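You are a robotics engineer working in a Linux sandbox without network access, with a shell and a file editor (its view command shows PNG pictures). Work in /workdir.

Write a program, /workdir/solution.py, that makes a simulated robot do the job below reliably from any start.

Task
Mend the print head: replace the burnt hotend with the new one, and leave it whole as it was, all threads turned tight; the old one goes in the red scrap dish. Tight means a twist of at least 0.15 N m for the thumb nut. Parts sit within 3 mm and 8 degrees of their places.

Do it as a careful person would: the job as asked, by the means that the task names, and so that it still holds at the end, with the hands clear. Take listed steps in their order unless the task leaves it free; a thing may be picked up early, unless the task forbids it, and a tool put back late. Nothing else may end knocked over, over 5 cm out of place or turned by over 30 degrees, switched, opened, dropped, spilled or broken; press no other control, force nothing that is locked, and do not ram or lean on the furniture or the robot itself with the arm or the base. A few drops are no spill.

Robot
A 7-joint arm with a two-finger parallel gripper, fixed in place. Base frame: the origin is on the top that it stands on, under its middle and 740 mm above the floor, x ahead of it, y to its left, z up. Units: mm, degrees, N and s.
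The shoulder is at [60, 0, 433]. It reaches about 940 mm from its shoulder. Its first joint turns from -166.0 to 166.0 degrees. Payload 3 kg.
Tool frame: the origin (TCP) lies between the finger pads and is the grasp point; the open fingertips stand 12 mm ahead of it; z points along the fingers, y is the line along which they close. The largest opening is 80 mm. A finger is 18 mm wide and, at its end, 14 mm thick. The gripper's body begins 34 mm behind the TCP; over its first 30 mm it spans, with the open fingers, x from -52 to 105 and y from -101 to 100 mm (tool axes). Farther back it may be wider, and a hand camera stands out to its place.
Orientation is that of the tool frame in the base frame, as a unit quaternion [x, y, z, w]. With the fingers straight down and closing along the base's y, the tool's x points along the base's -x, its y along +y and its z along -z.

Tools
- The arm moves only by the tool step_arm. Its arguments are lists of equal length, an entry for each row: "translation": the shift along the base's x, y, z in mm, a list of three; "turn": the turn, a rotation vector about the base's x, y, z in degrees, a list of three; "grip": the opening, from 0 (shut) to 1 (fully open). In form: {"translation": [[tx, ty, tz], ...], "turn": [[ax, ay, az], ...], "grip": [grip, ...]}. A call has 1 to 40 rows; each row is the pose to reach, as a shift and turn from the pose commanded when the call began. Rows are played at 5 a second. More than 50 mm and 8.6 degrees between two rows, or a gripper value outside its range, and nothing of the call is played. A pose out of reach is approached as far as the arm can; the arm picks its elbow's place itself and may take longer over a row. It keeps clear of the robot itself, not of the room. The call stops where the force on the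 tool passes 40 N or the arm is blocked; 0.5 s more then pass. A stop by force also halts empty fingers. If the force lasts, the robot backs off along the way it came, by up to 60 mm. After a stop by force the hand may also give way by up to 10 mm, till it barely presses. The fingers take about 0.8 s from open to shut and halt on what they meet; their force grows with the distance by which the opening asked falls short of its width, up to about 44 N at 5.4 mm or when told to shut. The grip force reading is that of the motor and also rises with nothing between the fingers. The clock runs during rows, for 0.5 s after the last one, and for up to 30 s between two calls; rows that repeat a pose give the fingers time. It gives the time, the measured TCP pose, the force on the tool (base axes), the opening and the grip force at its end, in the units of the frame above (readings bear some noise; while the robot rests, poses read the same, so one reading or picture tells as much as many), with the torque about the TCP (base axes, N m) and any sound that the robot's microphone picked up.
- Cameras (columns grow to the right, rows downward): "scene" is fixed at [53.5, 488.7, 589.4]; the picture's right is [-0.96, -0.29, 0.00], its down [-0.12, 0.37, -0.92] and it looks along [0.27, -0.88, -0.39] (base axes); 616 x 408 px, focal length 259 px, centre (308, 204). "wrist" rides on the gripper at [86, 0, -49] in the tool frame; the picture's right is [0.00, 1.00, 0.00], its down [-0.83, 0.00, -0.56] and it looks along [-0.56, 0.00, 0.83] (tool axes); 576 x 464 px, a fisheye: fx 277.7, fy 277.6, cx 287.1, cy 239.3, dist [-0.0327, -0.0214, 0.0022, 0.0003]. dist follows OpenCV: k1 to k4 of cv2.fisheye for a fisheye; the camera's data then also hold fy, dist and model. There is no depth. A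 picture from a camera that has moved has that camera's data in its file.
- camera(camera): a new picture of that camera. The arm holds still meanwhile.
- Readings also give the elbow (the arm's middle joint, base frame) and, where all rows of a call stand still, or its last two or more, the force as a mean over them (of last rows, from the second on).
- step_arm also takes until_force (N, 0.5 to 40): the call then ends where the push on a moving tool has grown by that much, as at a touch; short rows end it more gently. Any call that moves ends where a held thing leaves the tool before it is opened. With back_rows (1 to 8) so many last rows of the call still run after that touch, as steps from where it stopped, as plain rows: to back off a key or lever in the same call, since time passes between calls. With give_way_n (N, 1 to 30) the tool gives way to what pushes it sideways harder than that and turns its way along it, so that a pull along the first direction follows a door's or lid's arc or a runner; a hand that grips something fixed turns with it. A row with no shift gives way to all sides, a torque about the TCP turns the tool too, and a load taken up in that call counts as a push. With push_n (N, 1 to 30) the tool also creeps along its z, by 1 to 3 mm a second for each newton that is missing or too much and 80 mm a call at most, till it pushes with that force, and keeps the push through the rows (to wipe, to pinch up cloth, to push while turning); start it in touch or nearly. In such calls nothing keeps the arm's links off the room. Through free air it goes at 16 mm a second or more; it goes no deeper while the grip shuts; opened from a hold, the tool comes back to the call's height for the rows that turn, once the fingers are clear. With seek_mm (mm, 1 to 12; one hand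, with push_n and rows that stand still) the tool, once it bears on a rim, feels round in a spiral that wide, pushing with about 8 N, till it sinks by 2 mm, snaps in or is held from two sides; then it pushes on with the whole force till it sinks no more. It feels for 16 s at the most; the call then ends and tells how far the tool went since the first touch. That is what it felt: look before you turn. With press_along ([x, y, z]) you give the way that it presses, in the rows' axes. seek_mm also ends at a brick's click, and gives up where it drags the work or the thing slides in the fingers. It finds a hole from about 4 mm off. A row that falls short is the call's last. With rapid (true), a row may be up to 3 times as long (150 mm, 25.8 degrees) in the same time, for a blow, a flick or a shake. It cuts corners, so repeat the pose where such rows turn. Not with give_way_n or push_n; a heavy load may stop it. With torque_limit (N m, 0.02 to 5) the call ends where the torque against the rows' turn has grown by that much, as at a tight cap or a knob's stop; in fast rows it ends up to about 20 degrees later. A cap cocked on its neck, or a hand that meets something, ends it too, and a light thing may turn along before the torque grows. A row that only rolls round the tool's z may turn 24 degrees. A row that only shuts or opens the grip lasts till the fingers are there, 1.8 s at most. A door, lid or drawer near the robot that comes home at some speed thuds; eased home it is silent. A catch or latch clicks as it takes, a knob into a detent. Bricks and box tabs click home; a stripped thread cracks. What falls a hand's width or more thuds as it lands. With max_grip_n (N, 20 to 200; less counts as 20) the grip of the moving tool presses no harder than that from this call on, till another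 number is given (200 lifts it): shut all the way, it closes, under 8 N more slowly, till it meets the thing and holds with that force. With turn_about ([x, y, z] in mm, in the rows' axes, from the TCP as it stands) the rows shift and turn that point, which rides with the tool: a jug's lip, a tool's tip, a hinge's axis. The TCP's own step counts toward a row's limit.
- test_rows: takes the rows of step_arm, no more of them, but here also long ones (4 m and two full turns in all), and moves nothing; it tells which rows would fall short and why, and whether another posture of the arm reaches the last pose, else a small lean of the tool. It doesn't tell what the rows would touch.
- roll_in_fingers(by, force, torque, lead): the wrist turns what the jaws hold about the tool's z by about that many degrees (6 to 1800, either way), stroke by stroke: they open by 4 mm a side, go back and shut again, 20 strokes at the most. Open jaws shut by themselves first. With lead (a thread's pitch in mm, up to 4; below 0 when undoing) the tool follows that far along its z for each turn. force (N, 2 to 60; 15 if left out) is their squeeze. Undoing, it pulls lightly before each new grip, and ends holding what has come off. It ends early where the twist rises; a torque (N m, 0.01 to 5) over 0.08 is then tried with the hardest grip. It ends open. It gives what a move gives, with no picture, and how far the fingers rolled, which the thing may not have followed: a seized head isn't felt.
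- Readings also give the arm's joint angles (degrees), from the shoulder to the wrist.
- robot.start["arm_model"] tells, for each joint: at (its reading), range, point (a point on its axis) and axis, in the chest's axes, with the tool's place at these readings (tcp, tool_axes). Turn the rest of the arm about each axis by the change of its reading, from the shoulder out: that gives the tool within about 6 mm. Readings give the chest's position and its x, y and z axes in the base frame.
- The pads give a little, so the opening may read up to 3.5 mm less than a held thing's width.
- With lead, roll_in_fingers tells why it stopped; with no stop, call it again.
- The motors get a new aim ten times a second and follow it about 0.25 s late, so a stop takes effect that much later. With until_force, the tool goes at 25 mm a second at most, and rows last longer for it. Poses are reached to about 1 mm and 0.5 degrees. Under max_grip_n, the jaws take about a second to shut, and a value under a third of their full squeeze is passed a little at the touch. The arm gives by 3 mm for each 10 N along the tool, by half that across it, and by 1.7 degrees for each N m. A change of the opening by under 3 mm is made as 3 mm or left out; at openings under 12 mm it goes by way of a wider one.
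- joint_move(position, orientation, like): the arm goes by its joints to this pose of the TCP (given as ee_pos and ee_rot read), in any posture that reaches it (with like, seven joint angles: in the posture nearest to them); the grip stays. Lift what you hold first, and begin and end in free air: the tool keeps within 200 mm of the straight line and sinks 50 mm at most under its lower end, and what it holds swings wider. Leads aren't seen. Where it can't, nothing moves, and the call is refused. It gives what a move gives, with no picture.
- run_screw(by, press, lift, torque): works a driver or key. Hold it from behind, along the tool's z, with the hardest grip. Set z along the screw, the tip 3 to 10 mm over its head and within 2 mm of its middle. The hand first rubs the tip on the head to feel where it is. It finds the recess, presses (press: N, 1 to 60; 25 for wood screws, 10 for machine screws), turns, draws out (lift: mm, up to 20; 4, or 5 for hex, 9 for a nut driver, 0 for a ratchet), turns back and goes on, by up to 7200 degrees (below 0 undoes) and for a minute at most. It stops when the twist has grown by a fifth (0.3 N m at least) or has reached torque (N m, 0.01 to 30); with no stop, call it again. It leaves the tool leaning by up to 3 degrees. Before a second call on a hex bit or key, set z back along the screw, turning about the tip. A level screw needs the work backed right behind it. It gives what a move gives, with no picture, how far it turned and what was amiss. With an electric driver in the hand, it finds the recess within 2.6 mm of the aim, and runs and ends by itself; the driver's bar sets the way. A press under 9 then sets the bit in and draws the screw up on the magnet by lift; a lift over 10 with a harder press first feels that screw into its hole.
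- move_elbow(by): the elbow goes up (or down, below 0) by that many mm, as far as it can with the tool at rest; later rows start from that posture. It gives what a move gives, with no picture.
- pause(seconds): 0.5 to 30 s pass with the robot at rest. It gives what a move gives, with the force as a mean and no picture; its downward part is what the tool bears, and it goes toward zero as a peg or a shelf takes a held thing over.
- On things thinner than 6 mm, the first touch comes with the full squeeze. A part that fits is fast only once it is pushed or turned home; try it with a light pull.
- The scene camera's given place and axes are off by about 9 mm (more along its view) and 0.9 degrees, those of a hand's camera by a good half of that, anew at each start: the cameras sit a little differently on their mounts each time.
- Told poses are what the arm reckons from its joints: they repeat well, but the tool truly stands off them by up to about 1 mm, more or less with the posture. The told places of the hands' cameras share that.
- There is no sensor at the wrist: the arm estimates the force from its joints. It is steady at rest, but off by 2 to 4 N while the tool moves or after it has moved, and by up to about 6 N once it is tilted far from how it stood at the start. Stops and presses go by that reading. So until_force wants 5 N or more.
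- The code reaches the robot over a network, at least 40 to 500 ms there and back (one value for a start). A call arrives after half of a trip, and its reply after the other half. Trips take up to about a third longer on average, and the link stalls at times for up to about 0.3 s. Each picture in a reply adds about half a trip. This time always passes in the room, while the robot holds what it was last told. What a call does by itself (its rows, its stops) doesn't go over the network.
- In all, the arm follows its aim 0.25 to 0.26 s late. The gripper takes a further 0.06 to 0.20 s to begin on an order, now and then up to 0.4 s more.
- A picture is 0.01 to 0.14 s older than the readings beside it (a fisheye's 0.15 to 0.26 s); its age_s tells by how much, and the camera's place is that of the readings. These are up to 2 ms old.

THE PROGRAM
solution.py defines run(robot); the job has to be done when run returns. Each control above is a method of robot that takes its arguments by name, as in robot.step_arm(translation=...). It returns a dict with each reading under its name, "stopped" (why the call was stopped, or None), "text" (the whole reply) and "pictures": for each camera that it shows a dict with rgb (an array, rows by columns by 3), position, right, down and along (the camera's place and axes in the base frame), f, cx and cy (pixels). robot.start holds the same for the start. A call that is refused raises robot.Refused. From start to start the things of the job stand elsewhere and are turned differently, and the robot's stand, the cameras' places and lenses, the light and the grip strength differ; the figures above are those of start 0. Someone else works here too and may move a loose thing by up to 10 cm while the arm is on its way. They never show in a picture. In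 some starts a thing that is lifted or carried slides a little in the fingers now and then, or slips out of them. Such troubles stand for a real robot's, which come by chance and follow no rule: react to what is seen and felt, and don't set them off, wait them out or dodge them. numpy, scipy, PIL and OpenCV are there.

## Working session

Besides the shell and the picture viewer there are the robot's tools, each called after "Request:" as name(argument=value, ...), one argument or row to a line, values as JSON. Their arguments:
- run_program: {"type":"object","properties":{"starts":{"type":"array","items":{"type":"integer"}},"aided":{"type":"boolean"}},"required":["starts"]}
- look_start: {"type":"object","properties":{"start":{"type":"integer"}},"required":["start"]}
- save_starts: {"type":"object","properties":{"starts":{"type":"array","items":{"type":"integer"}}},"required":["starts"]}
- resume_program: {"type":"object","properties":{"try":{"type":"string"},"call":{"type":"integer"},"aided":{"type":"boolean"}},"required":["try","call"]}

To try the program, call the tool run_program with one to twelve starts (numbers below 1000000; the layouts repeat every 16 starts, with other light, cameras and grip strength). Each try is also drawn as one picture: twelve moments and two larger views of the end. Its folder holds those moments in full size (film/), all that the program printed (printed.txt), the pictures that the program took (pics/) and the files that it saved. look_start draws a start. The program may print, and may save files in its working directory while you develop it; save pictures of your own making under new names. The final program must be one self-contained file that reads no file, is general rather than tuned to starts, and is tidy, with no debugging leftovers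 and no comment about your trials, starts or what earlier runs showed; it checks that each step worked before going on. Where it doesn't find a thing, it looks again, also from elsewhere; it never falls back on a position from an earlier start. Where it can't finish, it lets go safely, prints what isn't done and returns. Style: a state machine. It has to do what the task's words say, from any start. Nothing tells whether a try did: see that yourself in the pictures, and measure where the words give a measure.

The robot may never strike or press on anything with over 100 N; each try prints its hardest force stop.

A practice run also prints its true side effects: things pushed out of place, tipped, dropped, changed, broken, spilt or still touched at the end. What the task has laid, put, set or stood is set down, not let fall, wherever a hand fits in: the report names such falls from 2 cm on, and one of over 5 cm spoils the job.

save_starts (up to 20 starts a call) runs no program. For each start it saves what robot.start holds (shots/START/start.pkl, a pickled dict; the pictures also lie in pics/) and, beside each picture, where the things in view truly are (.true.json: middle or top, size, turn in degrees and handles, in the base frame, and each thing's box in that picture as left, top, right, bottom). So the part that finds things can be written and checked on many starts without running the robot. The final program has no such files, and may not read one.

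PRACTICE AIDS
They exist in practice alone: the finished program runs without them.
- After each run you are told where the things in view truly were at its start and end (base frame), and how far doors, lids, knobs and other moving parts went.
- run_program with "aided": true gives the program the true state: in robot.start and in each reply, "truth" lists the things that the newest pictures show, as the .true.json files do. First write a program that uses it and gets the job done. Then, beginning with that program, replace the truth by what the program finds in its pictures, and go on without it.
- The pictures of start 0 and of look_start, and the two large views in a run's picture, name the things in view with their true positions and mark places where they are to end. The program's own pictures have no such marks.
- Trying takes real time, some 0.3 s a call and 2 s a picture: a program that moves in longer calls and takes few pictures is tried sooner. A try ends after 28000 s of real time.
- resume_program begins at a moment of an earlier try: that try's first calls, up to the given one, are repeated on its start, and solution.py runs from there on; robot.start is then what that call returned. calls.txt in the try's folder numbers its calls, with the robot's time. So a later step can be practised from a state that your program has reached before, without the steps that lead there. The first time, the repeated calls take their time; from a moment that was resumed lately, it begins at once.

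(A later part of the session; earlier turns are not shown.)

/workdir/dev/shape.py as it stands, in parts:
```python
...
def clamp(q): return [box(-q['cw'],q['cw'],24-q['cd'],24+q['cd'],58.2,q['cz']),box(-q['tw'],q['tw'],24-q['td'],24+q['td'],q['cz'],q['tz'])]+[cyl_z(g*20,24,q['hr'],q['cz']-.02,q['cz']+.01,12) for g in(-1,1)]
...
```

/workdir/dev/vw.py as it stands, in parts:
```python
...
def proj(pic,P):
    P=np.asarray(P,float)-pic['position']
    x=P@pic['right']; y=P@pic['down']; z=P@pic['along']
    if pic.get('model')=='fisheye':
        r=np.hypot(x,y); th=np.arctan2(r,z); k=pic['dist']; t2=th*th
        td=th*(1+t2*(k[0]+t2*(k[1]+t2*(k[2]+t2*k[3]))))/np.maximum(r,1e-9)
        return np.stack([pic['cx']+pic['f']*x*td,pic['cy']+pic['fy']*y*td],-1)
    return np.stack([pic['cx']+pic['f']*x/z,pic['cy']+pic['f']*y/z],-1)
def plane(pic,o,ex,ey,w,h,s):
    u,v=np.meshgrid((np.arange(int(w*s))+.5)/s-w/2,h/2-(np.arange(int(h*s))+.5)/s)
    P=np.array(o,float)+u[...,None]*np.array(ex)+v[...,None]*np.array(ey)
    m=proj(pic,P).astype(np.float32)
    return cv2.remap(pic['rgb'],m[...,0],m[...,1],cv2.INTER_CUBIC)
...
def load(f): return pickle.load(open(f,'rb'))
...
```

View /workdir/view/a.png

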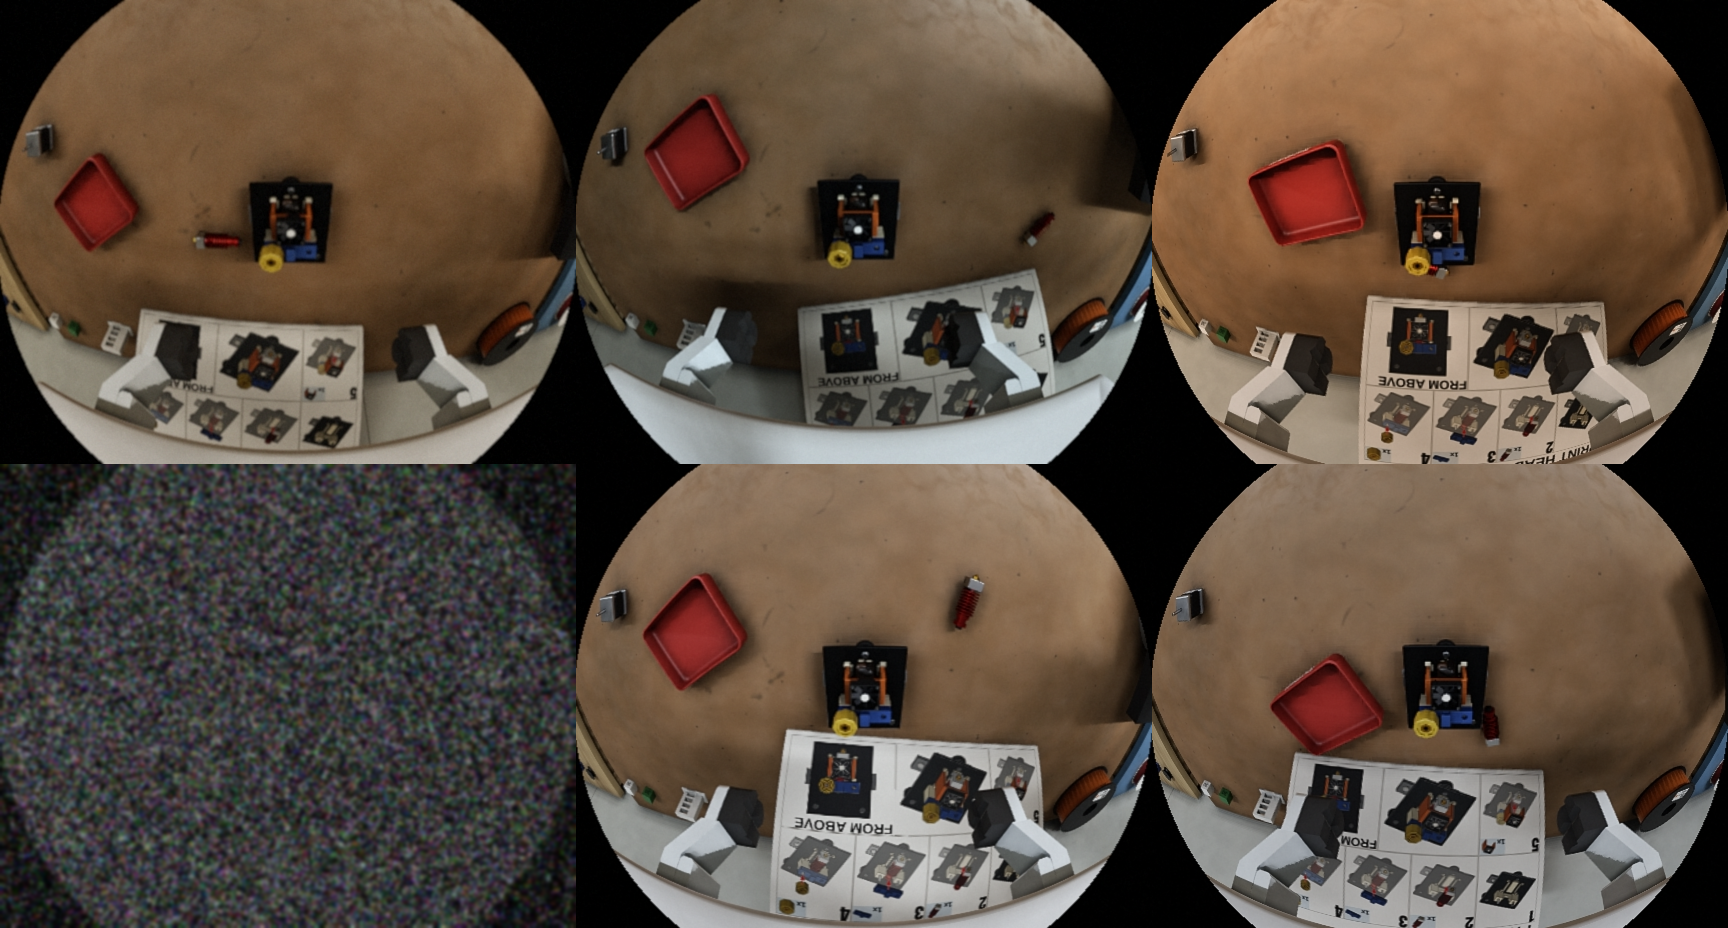

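```bash
cd /workdir/dev; cat > p1_shapes.py <<'E'
"""Replace the burnt hotend of a print head.

The job runs as a state machine (class Job). The parts are found by their colours in the
wrist camera's pictures and measured by fitting the edges of solid models to them.
Units are mm, degrees, N and N m. A pose is a 4 x 4 matrix.
"""
import itertools

import cv2
import numpy as np
from scipy import ndimage
from scipy.spatial.transform import Rotation


# ---------------------------------------------------------------- poses

def pose(x=0.0, y=0.0, z=0.0, yaw=0.0, turn=None):
    """A pose from a place and a yaw, or from a place and a rotation vector."""
    matrix = np.eye(4)
    vector = (0, 0, yaw) if turn is None else turn
    matrix[:3, :3] = Rotation.from_rotvec(np.array(vector, float), degrees=True).as_matrix()
    matrix[:3, 3] = x, y, z
    return matrix


def inverse(frame):
    return np.linalg.inv(frame)


def carry(frame, points):
    """Points of a frame, in the axes that the frame is given in."""
    return np.asarray(points, float) @ frame[:3, :3].T + frame[:3, 3]


def shifted(frame, shift):
    return pose(*shift) @ frame


def raised(frame, height):
    return shifted(frame, (0, 0, height))


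def turn_between(start, end):
    """The rotation vector, in outer axes, that turns one pose into another."""
    return Rotation.from_matrix(end[:3, :3] @ start[:3, :3].T).as_rotvec(degrees=True)


def gap_between(first, second):
    """The distance and the angle between two poses."""
    return (np.linalg.norm(first[:3, 3] - second[:3, 3]),
            np.linalg.norm(turn_between(first, second)))


def bearing(vector):
    return np.degrees(np.arctan2(vector[1], vector[0]))


def wrapped(angle):
    return (angle + 180) % 360 - 180


def hand_down(x, y, z, yaw):
    """The tool with its fingers down and its camera looking toward the bearing yaw."""
    return pose(x, y, z, yaw) @ pose(turn=(0, 180, 0))


def hand_yaw(tool):
    return bearing(tool[:3, 1]) - 90


# ---------------------------------------------------------------- solid models

class Solid:
    """The convex body between two polygons with equal numbers of corners."""

    def __init__(self, colour, lower, upper, round_side=False):
        lower, upper = np.array(lower, float), np.array(upper, float)
        self.colour = colour
        self.corners = np.vstack([lower, upper])
        count = len(lower)
        spread = [0, count // 3, 2 * count // 3]
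        foot, top = self._plane(*lower[spread]), self._plane(*upper[spread])
        sides = [self._plane(lower[i - 1], lower[i], upper[i]) for i in range(count)]
        self.planes = np.array(sides + [foot, top])
        self.edges = []
        for i, side in enumerate(sides):
            self.edges += [(lower[i - 1], lower[i], side, foot, False),
                           (upper[i - 1], upper[i], side, top, False),
                           (lower[i - 1], upper[i - 1], side, sides[i - 1], round_side)]

    def _plane(self, a, b, c):
        normal = np.cross(b - a, c - a)
        normal *= np.sign(normal @ (a - self.corners.mean(0))) / np.linalg.norm(normal)
        return np.append(normal, normal @ a)


def block(colour, xs, ys, zs):
    outline = [(xs[0], ys[0]), (xs[1], ys[0]), (xs[1], ys[1]), (xs[0], ys[1])]
    return Solid(colour, *[[(x, y, z) for x, y in outline] for z in zs])


def ring(count):
    angles = np.arange(count) * 2 * np.pi / count
    return np.column_stack([np.cos(angles), np.sin(angles)])


def post(colour, x, y, radius, zs, count=12):
    """An upright cylinder."""
    outline = ring(count) * radius + (x, y)
    return Solid(colour, *[[(a, b, z) for a, b in outline] for z in zs], round_side=True)


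def disc(colour, radius, ys, count=20):
    """A cylinder on the hotend's axis."""
    outline = ring(count) * radius + (0, HOTEND_AXIS)
    return Solid(colour, *[[(x, y, z) for x, z in outline] for y in ys], round_side=True)


class Model:
    """Solids that move as one, with points sampled along their edges."""

    def __init__(self, solids, spacing=1.5):
        self.solids = solids
        self.corners = np.vstack([solid.corners for solid in solids])
        self.middle = (self.corners.min(0) + self.corners.max(0)) / 2
        self.planes = np.vstack([solid.planes for solid in solids])
        self.first_planes = np.cumsum([0] + [len(solid.planes) for solid in solids[:-1]])
        samples = []
        for solid in solids:
            for a, b, left, right, round_side in solid.edges:
                length = np.linalg.norm(b - a)
                count = round(length / spacing) if length < 0.5 else max(1, int(length / spacing))
                samples += [(a + (b - a) * (i + 0.5) / count, (b - a) / length,
                             left[:3], right[:3], round_side) for i in range(count)]
        self.points, self.tangents, self.left, self.right, self.round_side = map(
            np.array, zip(*samples))

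    def hides(self, points, eye):
        """Which points cannot be seen from the eye (all in the model's axes)."""
        slope = (eye - points) @ self.planes[:, :3].T
        depth = self.planes[:, 3] - points @ self.planes[:, :3].T
        crossing = depth / np.where(np.abs(slope) < 1e-9, 1e-9, slope)
        enter = np.maximum.reduceat(np.where(slope < 0, crossing, 0), self.first_planes, 1)
        leave = np.minimum.reduceat(np.where(slope < 0, 1, crossing), self.first_planes, 1)
        return (enter < leave).any(1)

    def distance(self, points):
        """A lower bound of each point's distance to the model, negative inside."""
        outside = points @ self.planes[:, :3].T - self.planes[:, 3]
        return np.maximum.reduceat(outside, self.first_planes, 1).min(1)

    def edges_seen(self, eye):
        """The indices of the edge points that show from the eye."""
        sight = eye - self.points
        left, right = (self.left * sight).sum(1) > 0, (self.right * sight).sum(1) > 0
        index = np.flatnonzero(np.where(self.round_side, left != right, left | right))
        lifted = self.points[index] + 0.06 * (self.left[index] + self.right[index])
        return index[~self.hides(lifted, eye)]


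def finger_model(opening):
    """Both fingers, a little oversize, in the tool's axes."""
    solids = []
    for side in (-1, 1):
        def section(inner, outer, z):
            inner, outer = side * (opening / 2 + inner), side * (opening / 2 + outer)
            return [(-10, inner, z), (10, inner, z), (10, outer, z), (-10, outer, z)]
        solids += [Solid("black", section(0, 15, 11.5), section(0, 15, -9)),
                   Solid("white", section(6, 15, -5), section(10, 27, -22)),
                   Solid("white", section(0, 27, -22), section(0, 27, -40))]
    return Model(solids, spacing=4)


# A part's frame lies in the middle of its foot. The carriage's frame lies on the table,
# with y along the hotend, from the nozzle toward the clamp.
HOTEND_AXIS = 11.0
STUD_TOP = 74.0

CARRIAGE = Model(
    [block("black", (-45, 45), (-42, 68), (30.5, 33.6)),
     block("cream", (-7, 7), (-27, 11), (33.6, 39)),
     block("cream", (-12, 12), (20.4, 25.5), (33.6, 44.2)),
     post("metal", 20, 24, 2.5, (58, STUD_TOP - 0.3)),
     post("metal", -20, 24, 2.5, (58, 64.6))]
    + [block("cream", np.multiply(side, xs), ys, zs) for side in (-1, 1) for xs, ys, zs in (
        ((12.1, 27.9), (16, 32), (33.6, 58)),
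        ((6.5, 12.1), (20.4, 25.5), (44.2, 55)),
        ((13.1, 16.6), (-21, 11.2), (33.6, 38.6)),
        ((16.3, 22.1), (-24.5, -20.2), (33.6, 39.2)),
        ((16.3, 22.1), (10.4, 14.7), (33.6, 39.2)))])

HOTEND = Model(
    [block("metal", (-9, 9), (-27.5, -16.3), (0, 18.5)), disc("brass", 3.1, (-31.8, -27.5), 8),
     disc("metal", 2, (-16.3, -13), 8), disc("red", 5, (-13, 16), 10),
     disc("red", 8, (16, 20.1)), disc("red", 6.1, (20.1, 26.1)), disc("red", 8, (26.1, 30.1)),
     disc("black", 4, (30.1, 34.1), 12)]
    + [disc("red", 11, (-13.1 + 3.71 * i, -11.5 + 3.71 * i)) for i in range(8)])

CLAMP = Model(
    [block("blue", (-27.9, 27.9), (-7.95, 7.95), (0.1, 10.1)),
     block("blue", (-4.7, 4.7), (-7.9, 7.9), (10.1, 16.9)),
     post("blue", -20, 0, 3.15, (10.09, 10.11)), post("blue", 20, 0, 3.15, (10.09, 10.11))],
    spacing=1.0)

NUT = Model([post("yellow", 0, 0, 12.1, (0, 19.6), 32)], spacing=1.0)

DUCT = Model(
    [block("orange", (-20.4, -16.9), (-15.1, 15.1), (0, 30.2)),
     block("orange", (16.9, 20.4), (-15.1, 15.1), (0, 30.2)),
     block("orange", (-20.4, 20.4), (-15.1, 15.1), (30.2, 32.8)),
     block("black", (-15, 15), (-15, 15), (32.8, 41.9)),
     post("white", 0, 0, 4.1, (41.9, 41.92))], spacing=1.2)

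DISH = Model([block("red", (-68, 68), (-53, 53), (0, 28))], spacing=4)
E
cat > p2_vision.py <<'E'


# ---------------------------------------------------------------- pictures

class View:
    """A wrist picture, with the pose and the opening of the tool that took it."""

    FIELD = 1.02            # the lens shows this many radians around its axis
    BODY_Z = -31.0          # the gripper's body hides what lies behind this plane
    BODY_X = 30.0

    def __init__(self, picture, tool, opening, mount):
        self.lens = picture
        self.tool = tool
        self.fingers = (finger_model(opening), tool)
        self.told = np.eye(4)
        self.told[:3] = np.column_stack(
            [picture[key] for key in ("right", "down", "along", "position")])
        self.frame = self.told @ mount
        rgb = picture["rgb"].astype(np.float32)
        self.brightness = np.percentile(rgb.max(2), 70)
        self.image = cv2.GaussianBlur(rgb, (0, 0), 0.6) * np.float32(150 / max(self.brightness, 20))
        self.shape = rgb.shape[:2]
        self._colours = None

    @property
    def eye(self):
        return self.frame[:3, 3]

    def _bent(self, angle):
        k, square = self.lens["dist"], angle * angle
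        return angle * (1 + square * (k[0] + square * (k[1] + square * (k[2] + square * k[3]))))

    def project(self, points):
        x, y, z = np.moveaxis((np.asarray(points, float) - self.eye) @ self.frame[:3, :3], -1, 0)
        radius = np.maximum(np.hypot(x, y), 1e-9)
        scale = self._bent(np.minimum(np.arctan2(radius, z), 1.5)) / radius
        return np.stack([self.lens["cx"] + self.lens["f"] * x * scale,
                         self.lens["cy"] + self.lens["fy"] * y * scale], -1)

    def rays(self, pixels):
        pixels = np.asarray(pixels, float)
        x = (pixels[..., 0] - self.lens["cx"]) / self.lens["f"]
        y = (pixels[..., 1] - self.lens["cy"]) / self.lens["fy"]
        radius = np.maximum(np.hypot(x, y), 1e-9)
        angles = np.linspace(0, 1.5, 600)
        angle = np.interp(radius, self._bent(angles), angles)
        local = np.stack([x / radius * np.sin(angle), y / radius * np.sin(angle), np.cos(angle)], -1)
        return local @ self.frame[:3, :3].T

    def at_height(self, pixels, height):
        """Where the pixels' rays come down to a level plane."""
        rays = self.rays(pixels)
        return self.eye + rays * (height - self.eye[2]) / np.minimum(rays[..., 2:], -1e-3)

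    def in_field(self, points):
        """Which points lie in the picture and not behind the gripper's body."""
        sight = points - self.eye
        sight = sight / np.linalg.norm(sight, axis=-1, keepdims=True)
        pixels = self.project(points)
        eye = carry(inverse(self.tool), self.eye)
        body_normal = self.tool[:3, :3] @ (self.BODY_Z - eye[2], 0, eye[0] - self.BODY_X)
        return ((sight @ self.frame[:3, 2] > np.cos(self.FIELD)) & (sight @ body_normal > 0)
                & (pixels > 3).all(-1) & (pixels < np.array(self.shape[::-1]) - 4).all(-1))

    def hidden(self, points, bodies):
        """Which points lie behind the fingers or behind one of the (model, pose) bodies."""
        hidden = np.zeros(len(points), bool)
        for model, frame in [self.fingers, *bodies]:
            back = inverse(frame)
            hidden |= model.hides(carry(back, points), carry(back, self.eye))
        return hidden

    def paint(self, bodies, colour=None):
        """The pixels that the bodies cover; with a colour, those where they show it."""
        canvas = np.zeros(self.shape, np.uint8)
        layers = []
        for model, frame in bodies:
            for solid in model.solids:
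                corners = carry(frame, solid.corners)
                layers.append((corners[:, 2].max(), colour in (None, solid.colour), corners))
        for _, shown, corners in sorted(layers, key=lambda layer: layer[0]):
            outline = cv2.convexHull((self.project(corners) * 16).astype(np.int32))
            cv2.fillConvexPoly(canvas, outline, int(shown), shift=4)
        return canvas.astype(bool)

    def sample(self, image, pixels, method=cv2.INTER_LINEAR):
        pixels = pixels.astype(np.float32)
        return cv2.remap(image, pixels[..., 0], pixels[..., 1], method)

    @property
    def colours(self):
        """Masks of the table and of the parts' colours, judged against the table's hue."""
        if self._colours is None:
            self._colours = self._classify()
        return self._colours

    def _classify(self):
        grid = np.dstack(np.meshgrid(np.arange(self.shape[1]), np.arange(self.shape[0])))
        valid = self.in_field(self.eye + self.rays(grid) * 100) & ~self.paint([self.fingers])
        smooth = cv2.GaussianBlur(self.image, (0, 0), 0.8)
        red, green, blue = np.moveaxis(np.log(smooth + 6), -1, 0)
        value = smooth.max(2)
        warm, sandy = red - green, green - blue
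        brown = valid & (warm > 0.15) & (warm < 0.55) & (sandy > 0.15) & (sandy < 0.7) & (value > 40)
        if brown.sum() > 2000:
            warm, sandy = warm - np.median(warm[brown]), sandy - np.median(sandy[brown])
        else:
            valid &= False
        self.warm, self.sandy = warm, sandy
        lit = valid & (value > 22)
        return {
            "valid": valid,
            "table": lit & (np.abs(warm) < 0.17) & (sandy > -0.18) & (sandy < 0.4),
            "red": lit & (warm > 0.45) & (sandy < 0.12),
            "orange": lit & (warm > 0.25) & (sandy > 0.22),
            "yellow": lit & (warm < 0.05) & (sandy > 0.42) & (value > 45),
            "blue": lit & (warm + sandy < -1.15),
            "black": valid & (value < 70),
        }


# ---------------------------------------------------------------- fitting models to edges

def find_edges(view, points, tangents, reach):
    """Search across projected model edges for edges in the picture.

    Gives each edge's offset in pixels, its weight (0 where none was found), and how the
    offset changes when the point moves.
    """
    pixels = view.project(points)
    jacobian = np.stack([view.project(points + 0.01 * axis) - pixels for axis in np.eye(3)], -1) * 100
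    along = np.einsum("nij,nj->ni", jacobian, tangents)
    length = np.linalg.norm(along, axis=1)
    along /= np.maximum(length, 1e-9)[:, None]
    across = np.column_stack([-along[:, 1], along[:, 0]])
    steps = np.arange(-reach - 1, reach + 1.01, 0.25)
    line = pixels[:, None] + across[:, None] * steps[None, :, None]
    profile = sum(view.sample(view.image, line + side * along[:, None], cv2.INTER_CUBIC)
                  for side in (-1, 0, 1)) / 3
    contrast = np.linalg.norm(profile[:, 4:] - profile[:, :-4], axis=2)
    before, middle, after = contrast[:, :-2], contrast[:, 1:-1], contrast[:, 2:]
    steps = steps[3:-3]
    merit = ((middle >= before) & (middle > after)) * middle * np.exp(-(steps / reach) ** 2 / 0.72)
    best = np.arange(len(points)), merit.argmax(1)
    bend = np.minimum(before[best] - 2 * middle[best] + after[best], -1e-6)
    offset = steps[best[1]] + 0.125 * (before[best] - after[best]) / bend
    found = (merit[best] > 0) & (middle[best] > 6) & (length > 0.25 * np.median(length))
    weight = found * np.minimum(1, middle[best] / 20)
    return np.where(found, offset, 0), weight, np.einsum("ni,nij->nj", across, jacobian)


def edges_in_view(view, model, frame, others):
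    """The model's edge points that show in a view, with their tangents."""
    index = model.edges_seen(carry(inverse(frame), view.eye))
    points = carry(frame, model.points[index])
    shown = view.in_field(points) & ~view.hidden(points, others)
    return points[shown], model.tangents[index][shown] @ frame[:3, :3].T


def robust_step(rows, offsets, weights, stiffness, drift, reach):
    """A weighted least squares step that ignores stray edges and respects a prior."""
    step = np.zeros(rows.shape[1])
    for _ in range(6):
        trust = (weights / EDGE_NOISE) ** 2 / (1 + ((offsets - rows @ step) / (reach / 4)) ** 2)
        step = np.linalg.solve(rows.T @ (rows * trust[:, None]) + np.diag(stiffness),
                               rows.T @ (trust * offsets) - stiffness * drift)
    return step


def nudged(frame, step, pivot):
    """A pose shifted by step[:3] and turned by step[3:] about a pivot, in outer axes."""
    return pose(*(pivot + step[:3]), turn=step[3:]) @ pose(*-pivot) @ frame


EDGE_NOISE = 1.0            # pixels; generous, as neighbouring edge points err together
ON_TABLE = (5, 5, 0.3, 0.05, 0.05, 10)


def align(view, model, frame, slack, others=(), reaches=(4, 3, 2, 1.5, 1.5)):
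    """Fit a model's pose to a view; slack is how far it may shift and turn (base axes).

    Gives the pose and the share of the model's visible edges that the picture confirms.
    """
    stiffness, drift, support = 1 / np.square(slack), np.zeros(6), 0.0
    for reach in reaches:
        points, tangents = edges_in_view(view, model, frame, others)
        if len(points) < 15:
            return frame, 0.0
        offsets, weights, slopes = find_edges(view, points, tangents, reach)
        pivot = carry(frame, model.middle)
        rows = np.hstack([slopes, np.radians(np.cross(points - pivot, slopes))])
        step = robust_step(rows, offsets, weights, stiffness, drift, reach)
        frame, drift = nudged(frame, step, pivot), drift + step
        support = np.mean((weights > 0) * np.exp(-((offsets - rows @ step) / 0.8) ** 2))
    return frame, support


def calibrate(views, bodies, head, mount, reaches):
    """Fit the head's pose and the camera's seat on the hand to several views together.

    The bodies are (model, pose) pairs in the head's frame. Each view may also be a little
    off in place, as the arm is. Gives the head, the mount and the views' edge support.
    """
    count = 12 + 3 * len(views)
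    slack = [20, 20, 0.01, 0.01, 0.01, 20] + [5, 5, 5, 0.7, 0.7, 0.7] + [0.15] * (count - 12)
    stiffness, drift = 1 / np.square(slack), np.zeros(count)
    for reach in reaches:
        placed = [(model, head @ seat) for model, seat in bodies]
        blocks = []
        for number, view in enumerate(views):
            own = slice(12 + 3 * number, 15 + 3 * number)
            view.frame = shifted(view.told @ mount, drift[own])
            seen = [edges_in_view(view, *body, placed[:i] + placed[i + 1:])
                    for i, body in enumerate(placed)]
            points, tangents = map(np.vstack, zip(*seen))
            offsets, weights, slopes = find_edges(view, points, tangents, reach)
            rows = np.zeros((len(points), count))
            rows[:, :3], rows[:, own] = slopes, -slopes
            rows[:, 3:6] = np.radians(np.cross(points - head[:3, 3], slopes))
            rows[:, 6:9] = -slopes @ view.frame[:3, :3]
            rows[:, 9:12] = -np.radians(np.cross(points - view.eye, slopes)) @ view.frame[:3, :3]
            blocks.append((rows, offsets, weights))
        step = robust_step(*map(np.concatenate, zip(*blocks)), stiffness, drift, reach)
        head = nudged(head, step[:6], head[:3, 3])
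        mount = mount @ pose(*step[6:9], turn=step[9:12])
        drift += step
    for view in views:
        view.frame = view.told @ mount
    support = [np.mean((weights > 0) * np.exp(-((offsets - rows @ step) / 0.8) ** 2))
               for rows, offsets, weights in blocks]
    return head, mount, support
E
cat > tl.py <<'E'
import sys,glob,pickle,re,time
sys.path.insert(0,'/workdir/dev')
exec(''.join(open(f'/workdir/dev/{f}').read() for f in sorted(glob.glob('p[123]_*.py',root_dir='/workdir/dev'))))
from vw import load,save,grid
np.set_printoptions(precision=2,suppress=True,linewidth=200)
SEATS=[(CARRIAGE,pose()),(HOTEND,pose(0,0,39)),(CLAMP,pose(0,24,58)),(NUT,pose(20,24,68)),(DUCT,pose(0,-5,34))]
def mk(p,mount=np.eye(4),w=None):
    t=np.eye(4); t[:3,:3]=Rotation.from_quat(p['ee_rot']).as_matrix(); t[:3,3]=p['ee_pos']
    return View(p,t,w or p.get('width') or 80,mount)
def sdir(s): return glob.glob(f'/workdir/runs/0[01][09]_start{s}')[0]
def true(p,n):
    for k in p['truth']:
        if k['name']==n: return k
def overlay(v,bodies,c=None,half=90,s=4,extra=()):
    c=v.project(carry(bodies[0][1],bodies[0][0].middle) if c is None else c)
    M=np.array([[s,0,(half-c[0])*s],[0,s,(half-c[1])*s]]); im=cv2.warpAffine(v.lens['rgb'],M,(2*half*s,2*half*s),flags=cv2.INTER_CUBIC)
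    im=(255*(im/255.)**.7).astype(np.uint8)
    for i,b in enumerate(bodies):
        P,_=edges_in_view(v,*b,list(bodies[:i])+list(bodies[i+1:])+list(extra))
        for a,b in (v.project(P)-c+half)*s: cv2.circle(im,(int(round(a)),int(round(b))),1,(0,255,0),-1)
    return im
E
cat > t1.py <<'E'
from tl import *
res={}; stats={}
for s in range(16):
    if s==7: continue
    P={n:load(f'{sdir(s)}/v_{n}.pkl') for n in('s2','c0','c1','c2','c3')}
    t=true(P['c1'],'hotend clamp'); H0=pose(*t['centre'][:2],0,t['yaw'])@pose(0,-24,0)
    V=[mk(P[n]) for n in P]; t0=time.time()
    H=H0@pose(2,-2,0,2); H,M,sup=calibrate(V[:2],SEATS,H,np.eye(4),(10,8,6,4,3))
    H,M,sup=calibrate(V,SEATS,H,M,(10,8,6,4,3,2,2,1.5,1.5))
    d=inverse(H0)@H; res[s]=(H,M)
    per=[ (inverse(H)@align(v,CARRIAGE,H,(1,1,1,.01,.01,.01),[(m,H@p) for m,p in SEATS[1:]],(2,1.5,1.5))[0])[:3,3] for v in V[1:]]
    print(s,'head',d[:3,3],round(bearing(d[:3,0]),2),'mount',M[:3,3],turn_between(np.eye(4),M),'sup',np.array(sup),round(time.time()-t0,1),np.ravel(per))
pickle.dump(res,open('cal.pkl','wb'))
E
python3 t1.py
```

```text
0 head [ 0.12 -0.79  0.  ] 0.08 mount [-3.47 -2.65 -0.44] [-0.77 -0.06 -0.86] sup [0.59 0.59 0.61 0.53 0.53] 1.2 [ 0.12  0.05  0.04 -0.17  0.31 -0.35 -0.09 -0.25 -0.19  0.11 -0.28 -0.24]
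1 head [ 7.12 -4.1  -0.  ] 1.11 mount [ -2.06   2.81 -13.95] [ 1.38 -2.15 -2.12] sup [0.31 0.24 0.25 0.12 0.26] 1.1 [ 0.74 -0.93  0.2  -0.17  0.1   0.29  0.14  0.35  0.55 -0.37  0.3  -0.8 ]
2 head [ 0.37  1.1  -0.  ] 0.19 mount [ 5.87  1.18 -5.52] [-0.9  -0.12  0.02] sup [0.62 0.63 0.64 0.48 0.39] 1.1 [ 0.03 -0.15  0.41  0.21  0.04 -0.33 -0.56 -0.3   0.24 -0.04 -0.56 -0.28]
3 head [-0.95 -0.03 -0.  ] 0.07 mount [ 6.06  3.85 -4.29] [-0.05  1.    0.16] sup [0.67 0.68 0.73 0.59 0.54] 1.1 [-0.26  0.42  0.37  0.16  0.23  0.08 -0.46 -0.54  0.18  0.65 -0.57  0.06]
4 head [ 0.76 -0.38  0.  ] 0.13 mount [-0.19 -1.92  9.84] [-0.33  0.46  0.23] sup [0.69 0.64 0.71 0.53 0.51] 1.1 [-0.33  0.77  0.26  0.4  -0.3   0.06 -0.5  -0.55 -0.02  0.49 -0.51  0.15]
5 head [-0.33  0.39 -0.  ] -0.04 mount [-2.69 -0.03 -0.99] [ 0.11  0.5  -0.08] sup [0.7  0.68 0.73 0.56 0.57] 1.1 [-0.04 -0.02  0.62  0.05  0.21 -0.14 -0.3  -0.37 -0.01  0.32 -0.39  0.12]
6 head [ 8.27  5.93 -0.  ] 0.0 mount [-0.16  2.87 -2.86] [-0.5  -0.22  0.07] sup [0.54 0.54 0.58 0.14 0.18] 1.2 [ 0.08 -0.05 -0.23 -0.04  0.42 -0.53 -0.35  0.04  0.42  0.34  0.    0.35]
8 head [-0.27 -0.52  0.  ] 0.11 mount [-1.07  0.61  4.51] [-0.2  -0.1  -0.43] sup [0.67 0.67 0.7  0.56 0.54] 1.1 [-0.07 -0.06  0.15 -0.05  0.29 -0.14 -0.2  -0.4  -0.06  0.25 -0.3  -0.27]
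9 head [-0.23  0.17  0.  ] 0.05 mount [-4.64 -3.6  -0.69] [-0.41  0.74  0.21] sup [0.59 0.58 0.62 0.53 0.51] 1.2 [-0.01  0.15 -0.21 -0.06  0.11 -0.66 -0.04 -0.16 -0.2   0.06 -0.17 -0.33]
10 head [ 0.3 -1.4  0. ] -0.07 mount [-3.55 -3.28  2.48] [-0.05 -0.08  0.1 ] sup [0.65 0.65 0.68 0.53 0.52] 1.2 [-0.13 -0.1  -0.19  0.09  0.24 -0.53 -0.13 -0.33 -0.17  0.18 -0.33 -0.  ]
11 head [ 1.09 -0.16  0.  ] -0.09 mount [-2.35 -1.73  1.31] [-0.3   0.15  0.03] sup [0.67 0.7  0.72 0.59 0.56] 1.2 [-0.02 -0.12  0.56  0.08 -0.02 -0.41 -0.5  -0.46  0.32  0.38 -0.52 -0.17]
12 head [ 0.83 -0.14  0.  ] -0.07 mount [-0.96 -6.04  6.28] [-0.22 -0.19  0.6 ] sup [0.69 0.68 0.69 0.55 0.51] 1.1 [ 0.11 -0.23  0.44 -0.04  0.16 -0.15 -0.33 -0.37  0.37  0.18 -0.27 -0.4 ]
13 head [-1.68 -0.38  0.  ] -0.11 mount [-3.51  0.25  9.31] [ 0.08 -0.16 -0.1 ] sup [0.65 0.68 0.68 0.12 0.55] 1.2 [-0.31 -0.47  0.63 -0.47  0.32 -0.09 -1.21  0.89  0.2   1.16  0.07  0.07]
14 head [ 0.37 -0.68  0.  ] -0.14 mount [-3.11 -3.59 -0.35] [0.48 0.53 0.56] sup [0.67 0.68 0.69 0.52 0.53] 1.2 [-0.02  0.09  0.12  0.01 -0.12 -0.03 -0.22 -0.27 -0.11  0.24 -0.24 -0.28]
15 head [ 0.23 -0.28  0.  ] -0.14 mount [ 1.39 -2.68  3.36] [-0.09  0.24  0.04] sup [0.67 0.69 0.73 0.54 0.51] 1.1 [-0.01  0.2   0.91  0.16  0.02 -0.28 -0.34 -0.3  -0.18  0.06 -0.42 -0.37]
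```

```bash
cd /workdir; ls dev runs | head -100; cat dev/p1_shapes.py
```

```text
dev:
base.py
cal.pkl
cal0.py
cam14.npy
cam14b.npy
e1.py
e2.py
e3.py
e4.py
e5.py
e6.py
geo.py
p1_shapes.py
p2_vision.py
s1.py
s2.py
shape.json
shape.py
t1.py
tl.py
vw.py

runs:
002_start1
004_start14
005_start14
006_start14
007_start14
008_start14
009_start0
009_start1
009_start2
009_start3
009_start4
009_start5
009_start6
009_start7
010_start10
010_start11
010_start12
010_start13
010_start14
010_start15
010_start8
010_start9
"""Replace the burnt hotend of a print head.

The job runs as a state machine (class Job). The parts are found by their colours in the
wrist camera's pictures and measured by fitting the edges of solid models to them.
Units are mm, degrees, N and N m. A pose is a 4 x 4 matrix.
"""
import itertools

import cv2
import numpy as np
from scipy import ndimage
from scipy.spatial.transform import Rotation


# ---------------------------------------------------------------- poses

def pose(x=0.0, y=0.0, z=0.0, yaw=0.0, turn=None):
    """A pose from a place and a yaw, or from a place and a rotation vector."""
    matrix = np.eye(4)
    vector = (0, 0, yaw) if turn is None else turn
    matrix[:3, :3] = Rotation.from_rotvec(np.array(vector, float), degrees=True).as_matrix()
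    matrix[:3, 3] = x, y, z
    return matrix


def inverse(frame):
    return np.linalg.inv(frame)


def carry(frame, points):
    """Points of a frame, in the axes that the frame is given in."""
    return np.asarray(points, float) @ frame[:3, :3].T + frame[:3, 3]


def shifted(frame, shift):
    return pose(*shift) @ frame


def raised(frame, height):
    return shifted(frame, (0, 0, height))


def turn_between(start, end):
    """The rotation vector, in outer axes, that turns one pose into another."""
    return Rotation.from_matrix(end[:3, :3] @ start[:3, :3].T).as_rotvec(degrees=True)


def gap_between(first, second):
    """The distance and the angle between two poses."""
    return (np.linalg.norm(first[:3, 3] - second[:3, 3]),
            np.linalg.norm(turn_between(first, second)))


def bearing(vector):
    return np.degrees(np.arctan2(vector[1], vector[0]))


def wrapped(angle):
    return (angle + 180) % 360 - 180


def hand_down(x, y, z, yaw):
    """The tool with its fingers down and its camera looking toward the bearing yaw."""
    return pose(x, y, z, yaw) @ pose(turn=(0, 180, 0))


def hand_yaw(tool):
    return bearing(tool[:3, 1]) - 90


# ---------------------------------------------------------------- solid models

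class Solid:
    """The convex body between two polygons with equal numbers of corners."""

    def __init__(self, colour, lower, upper, round_side=False):
        lower, upper = np.array(lower, float), np.array(upper, float)
        self.colour = colour
        self.corners = np.vstack([lower, upper])
        count = len(lower)
        spread = [0, count // 3, 2 * count // 3]
        foot, top = self._plane(*lower[spread]), self._plane(*upper[spread])
        sides = [self._plane(lower[i - 1], lower[i], upper[i]) for i in range(count)]
        self.planes = np.array(sides + [foot, top])
        self.edges = []
        for i, side in enumerate(sides):
            self.edges += [(lower[i - 1], lower[i], side, foot, False),
                           (upper[i - 1], upper[i], side, top, False),
                           (lower[i - 1], upper[i - 1], side, sides[i - 1], round_side)]

    def _plane(self, a, b, c):
        normal = np.cross(b - a, c - a)
        normal *= np.sign(normal @ (a - self.corners.mean(0))) / np.linalg.norm(normal)
        return np.append(normal, normal @ a)


def block(colour, xs, ys, zs):
    outline = [(xs[0], ys[0]), (xs[1], ys[0]), (xs[1], ys[1]), (xs[0], ys[1])]
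    return Solid(colour, *[[(x, y, z) for x, y in outline] for z in zs])


def ring(count):
    angles = np.arange(count) * 2 * np.pi / count
    return np.column_stack([np.cos(angles), np.sin(angles)])


def post(colour, x, y, radius, zs, count=12):
    """An upright cylinder."""
    outline = ring(count) * radius + (x, y)
    return Solid(colour, *[[(a, b, z) for a, b in outline] for z in zs], round_side=True)


def disc(colour, radius, ys, count=20):
    """A cylinder on the hotend's axis."""
    outline = ring(count) * radius + (0, HOTEND_AXIS)
    return Solid(colour, *[[(x, y, z) for x, z in outline] for y in ys], round_side=True)


class Model:
    """Solids that move as one, with points sampled along their edges."""

    def __init__(self, solids, spacing=1.5):
        self.solids = solids
        self.corners = np.vstack([solid.corners for solid in solids])
        self.middle = (self.corners.min(0) + self.corners.max(0)) / 2
        self.planes = np.vstack([solid.planes for solid in solids])
        self.first_planes = np.cumsum([0] + [len(solid.planes) for solid in solids[:-1]])
        samples = []
        for solid in solids:
            for a, b, left, right, round_side in solid.edges:
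                length = np.linalg.norm(b - a)
                count = round(length / spacing) if length < 0.5 else max(1, int(length / spacing))
                samples += [(a + (b - a) * (i + 0.5) / count, (b - a) / length,
                             left[:3], right[:3], round_side) for i in range(count)]
        self.points, self.tangents, self.left, self.right, self.round_side = map(
            np.array, zip(*samples))

    def hides(self, points, eye):
        """Which points cannot be seen from the eye (all in the model's axes)."""
        slope = (eye - points) @ self.planes[:, :3].T
        depth = self.planes[:, 3] - points @ self.planes[:, :3].T
        crossing = depth / np.where(np.abs(slope) < 1e-9, 1e-9, slope)
        enter = np.maximum.reduceat(np.where(slope < 0, crossing, 0), self.first_planes, 1)
        leave = np.minimum.reduceat(np.where(slope < 0, 1, crossing), self.first_planes, 1)
        return (enter < leave).any(1)

    def distance(self, points):
        """A lower bound of each point's distance to the model, negative inside."""
        outside = points @ self.planes[:, :3].T - self.planes[:, 3]
        return np.maximum.reduceat(outside, self.first_planes, 1).min(1)

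    def edges_seen(self, eye):
        """The indices of the edge points that show from the eye."""
        sight = eye - self.points
        left, right = (self.left * sight).sum(1) > 0, (self.right * sight).sum(1) > 0
        index = np.flatnonzero(np.where(self.round_side, left != right, left | right))
        lifted = self.points[index] + 0.06 * (self.left[index] + self.right[index])
        return index[~self.hides(lifted, eye)]


def finger_model(opening):
    """Both fingers, a little oversize, in the tool's axes."""
    solids = []
    for side in (-1, 1):
        def section(inner, outer, z):
            inner, outer = side * (opening / 2 + inner), side * (opening / 2 + outer)
            return [(-10, inner, z), (10, inner, z), (10, outer, z), (-10, outer, z)]
        solids += [Solid("black", section(0, 15, 11.5), section(0, 15, -9)),
                   Solid("white", section(6, 15, -5), section(10, 27, -22)),
                   Solid("white", section(0, 27, -22), section(0, 27, -40))]
    return Model(solids, spacing=4)


# A part's frame lies in the middle of its foot. The carriage's frame lies on the table,
# with y along the hotend, from the nozzle toward the clamp.
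HOTEND_AXIS = 11.0
STUD_TOP = 74.0

CARRIAGE = Model(
    [block("black", (-45, 45), (-42, 68), (30.5, 33.6)),
     block("cream", (-7, 7), (-27, 11), (33.6, 39)),
     block("cream", (-12, 12), (20.4, 25.5), (33.6, 44.2)),
     post("metal", 20, 24, 2.5, (58, STUD_TOP - 0.3)),
     post("metal", -20, 24, 2.5, (58, 64.6))]
    + [block("cream", np.multiply(side, xs), ys, zs) for side in (-1, 1) for xs, ys, zs in (
        ((12.1, 27.9), (16, 32), (33.6, 58)),
        ((6.5, 12.1), (20.4, 25.5), (44.2, 55)),
        ((13.1, 16.6), (-21, 11.2), (33.6, 38.6)),
        ((16.3, 22.1), (-24.5, -20.2), (33.6, 39.2)),
        ((16.3, 22.1), (10.4, 14.7), (33.6, 39.2)))])

HOTEND = Model(
    [block("metal", (-9, 9), (-27.5, -16.3), (0, 18.5)), disc("brass", 3.1, (-31.8, -27.5), 8),
     disc("metal", 2, (-16.3, -13), 8), disc("red", 5, (-13, 16), 10),
     disc("red", 8, (16, 20.1)), disc("red", 6.1, (20.1, 26.1)), disc("red", 8, (26.1, 30.1)),
     disc("black", 4, (30.1, 34.1), 12)]
    + [disc("red", 11, (-13.1 + 3.71 * i, -11.5 + 3.71 * i)) for i in range(8)])

CLAMP = Model(
    [block("blue", (-27.9, 27.9), (-7.95, 7.95), (0.1, 10.1)),
     block("blue", (-4.7, 4.7), (-7.9, 7.9), (10.1, 16.9)),
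     post("blue", -20, 0, 3.15, (10.09, 10.11)), post("blue", 20, 0, 3.15, (10.09, 10.11))],
    spacing=1.0)

NUT = Model([post("yellow", 0, 0, 12.1, (0, 19.6), 32)], spacing=1.0)

DUCT = Model(
    [block("orange", (-20.4, -16.9), (-15.1, 15.1), (0, 30.2)),
     block("orange", (16.9, 20.4), (-15.1, 15.1), (0, 30.2)),
     block("orange", (-20.4, 20.4), (-15.1, 15.1), (30.2, 32.8)),
     block("black", (-15, 15), (-15, 15), (32.8, 41.9)),
     post("white", 0, 0, 4.1, (41.9, 41.92))], spacing=1.2)

DISH = Model([block("red", (-68, 68), (-53, 53), (0, 28))], spacing=4)
```

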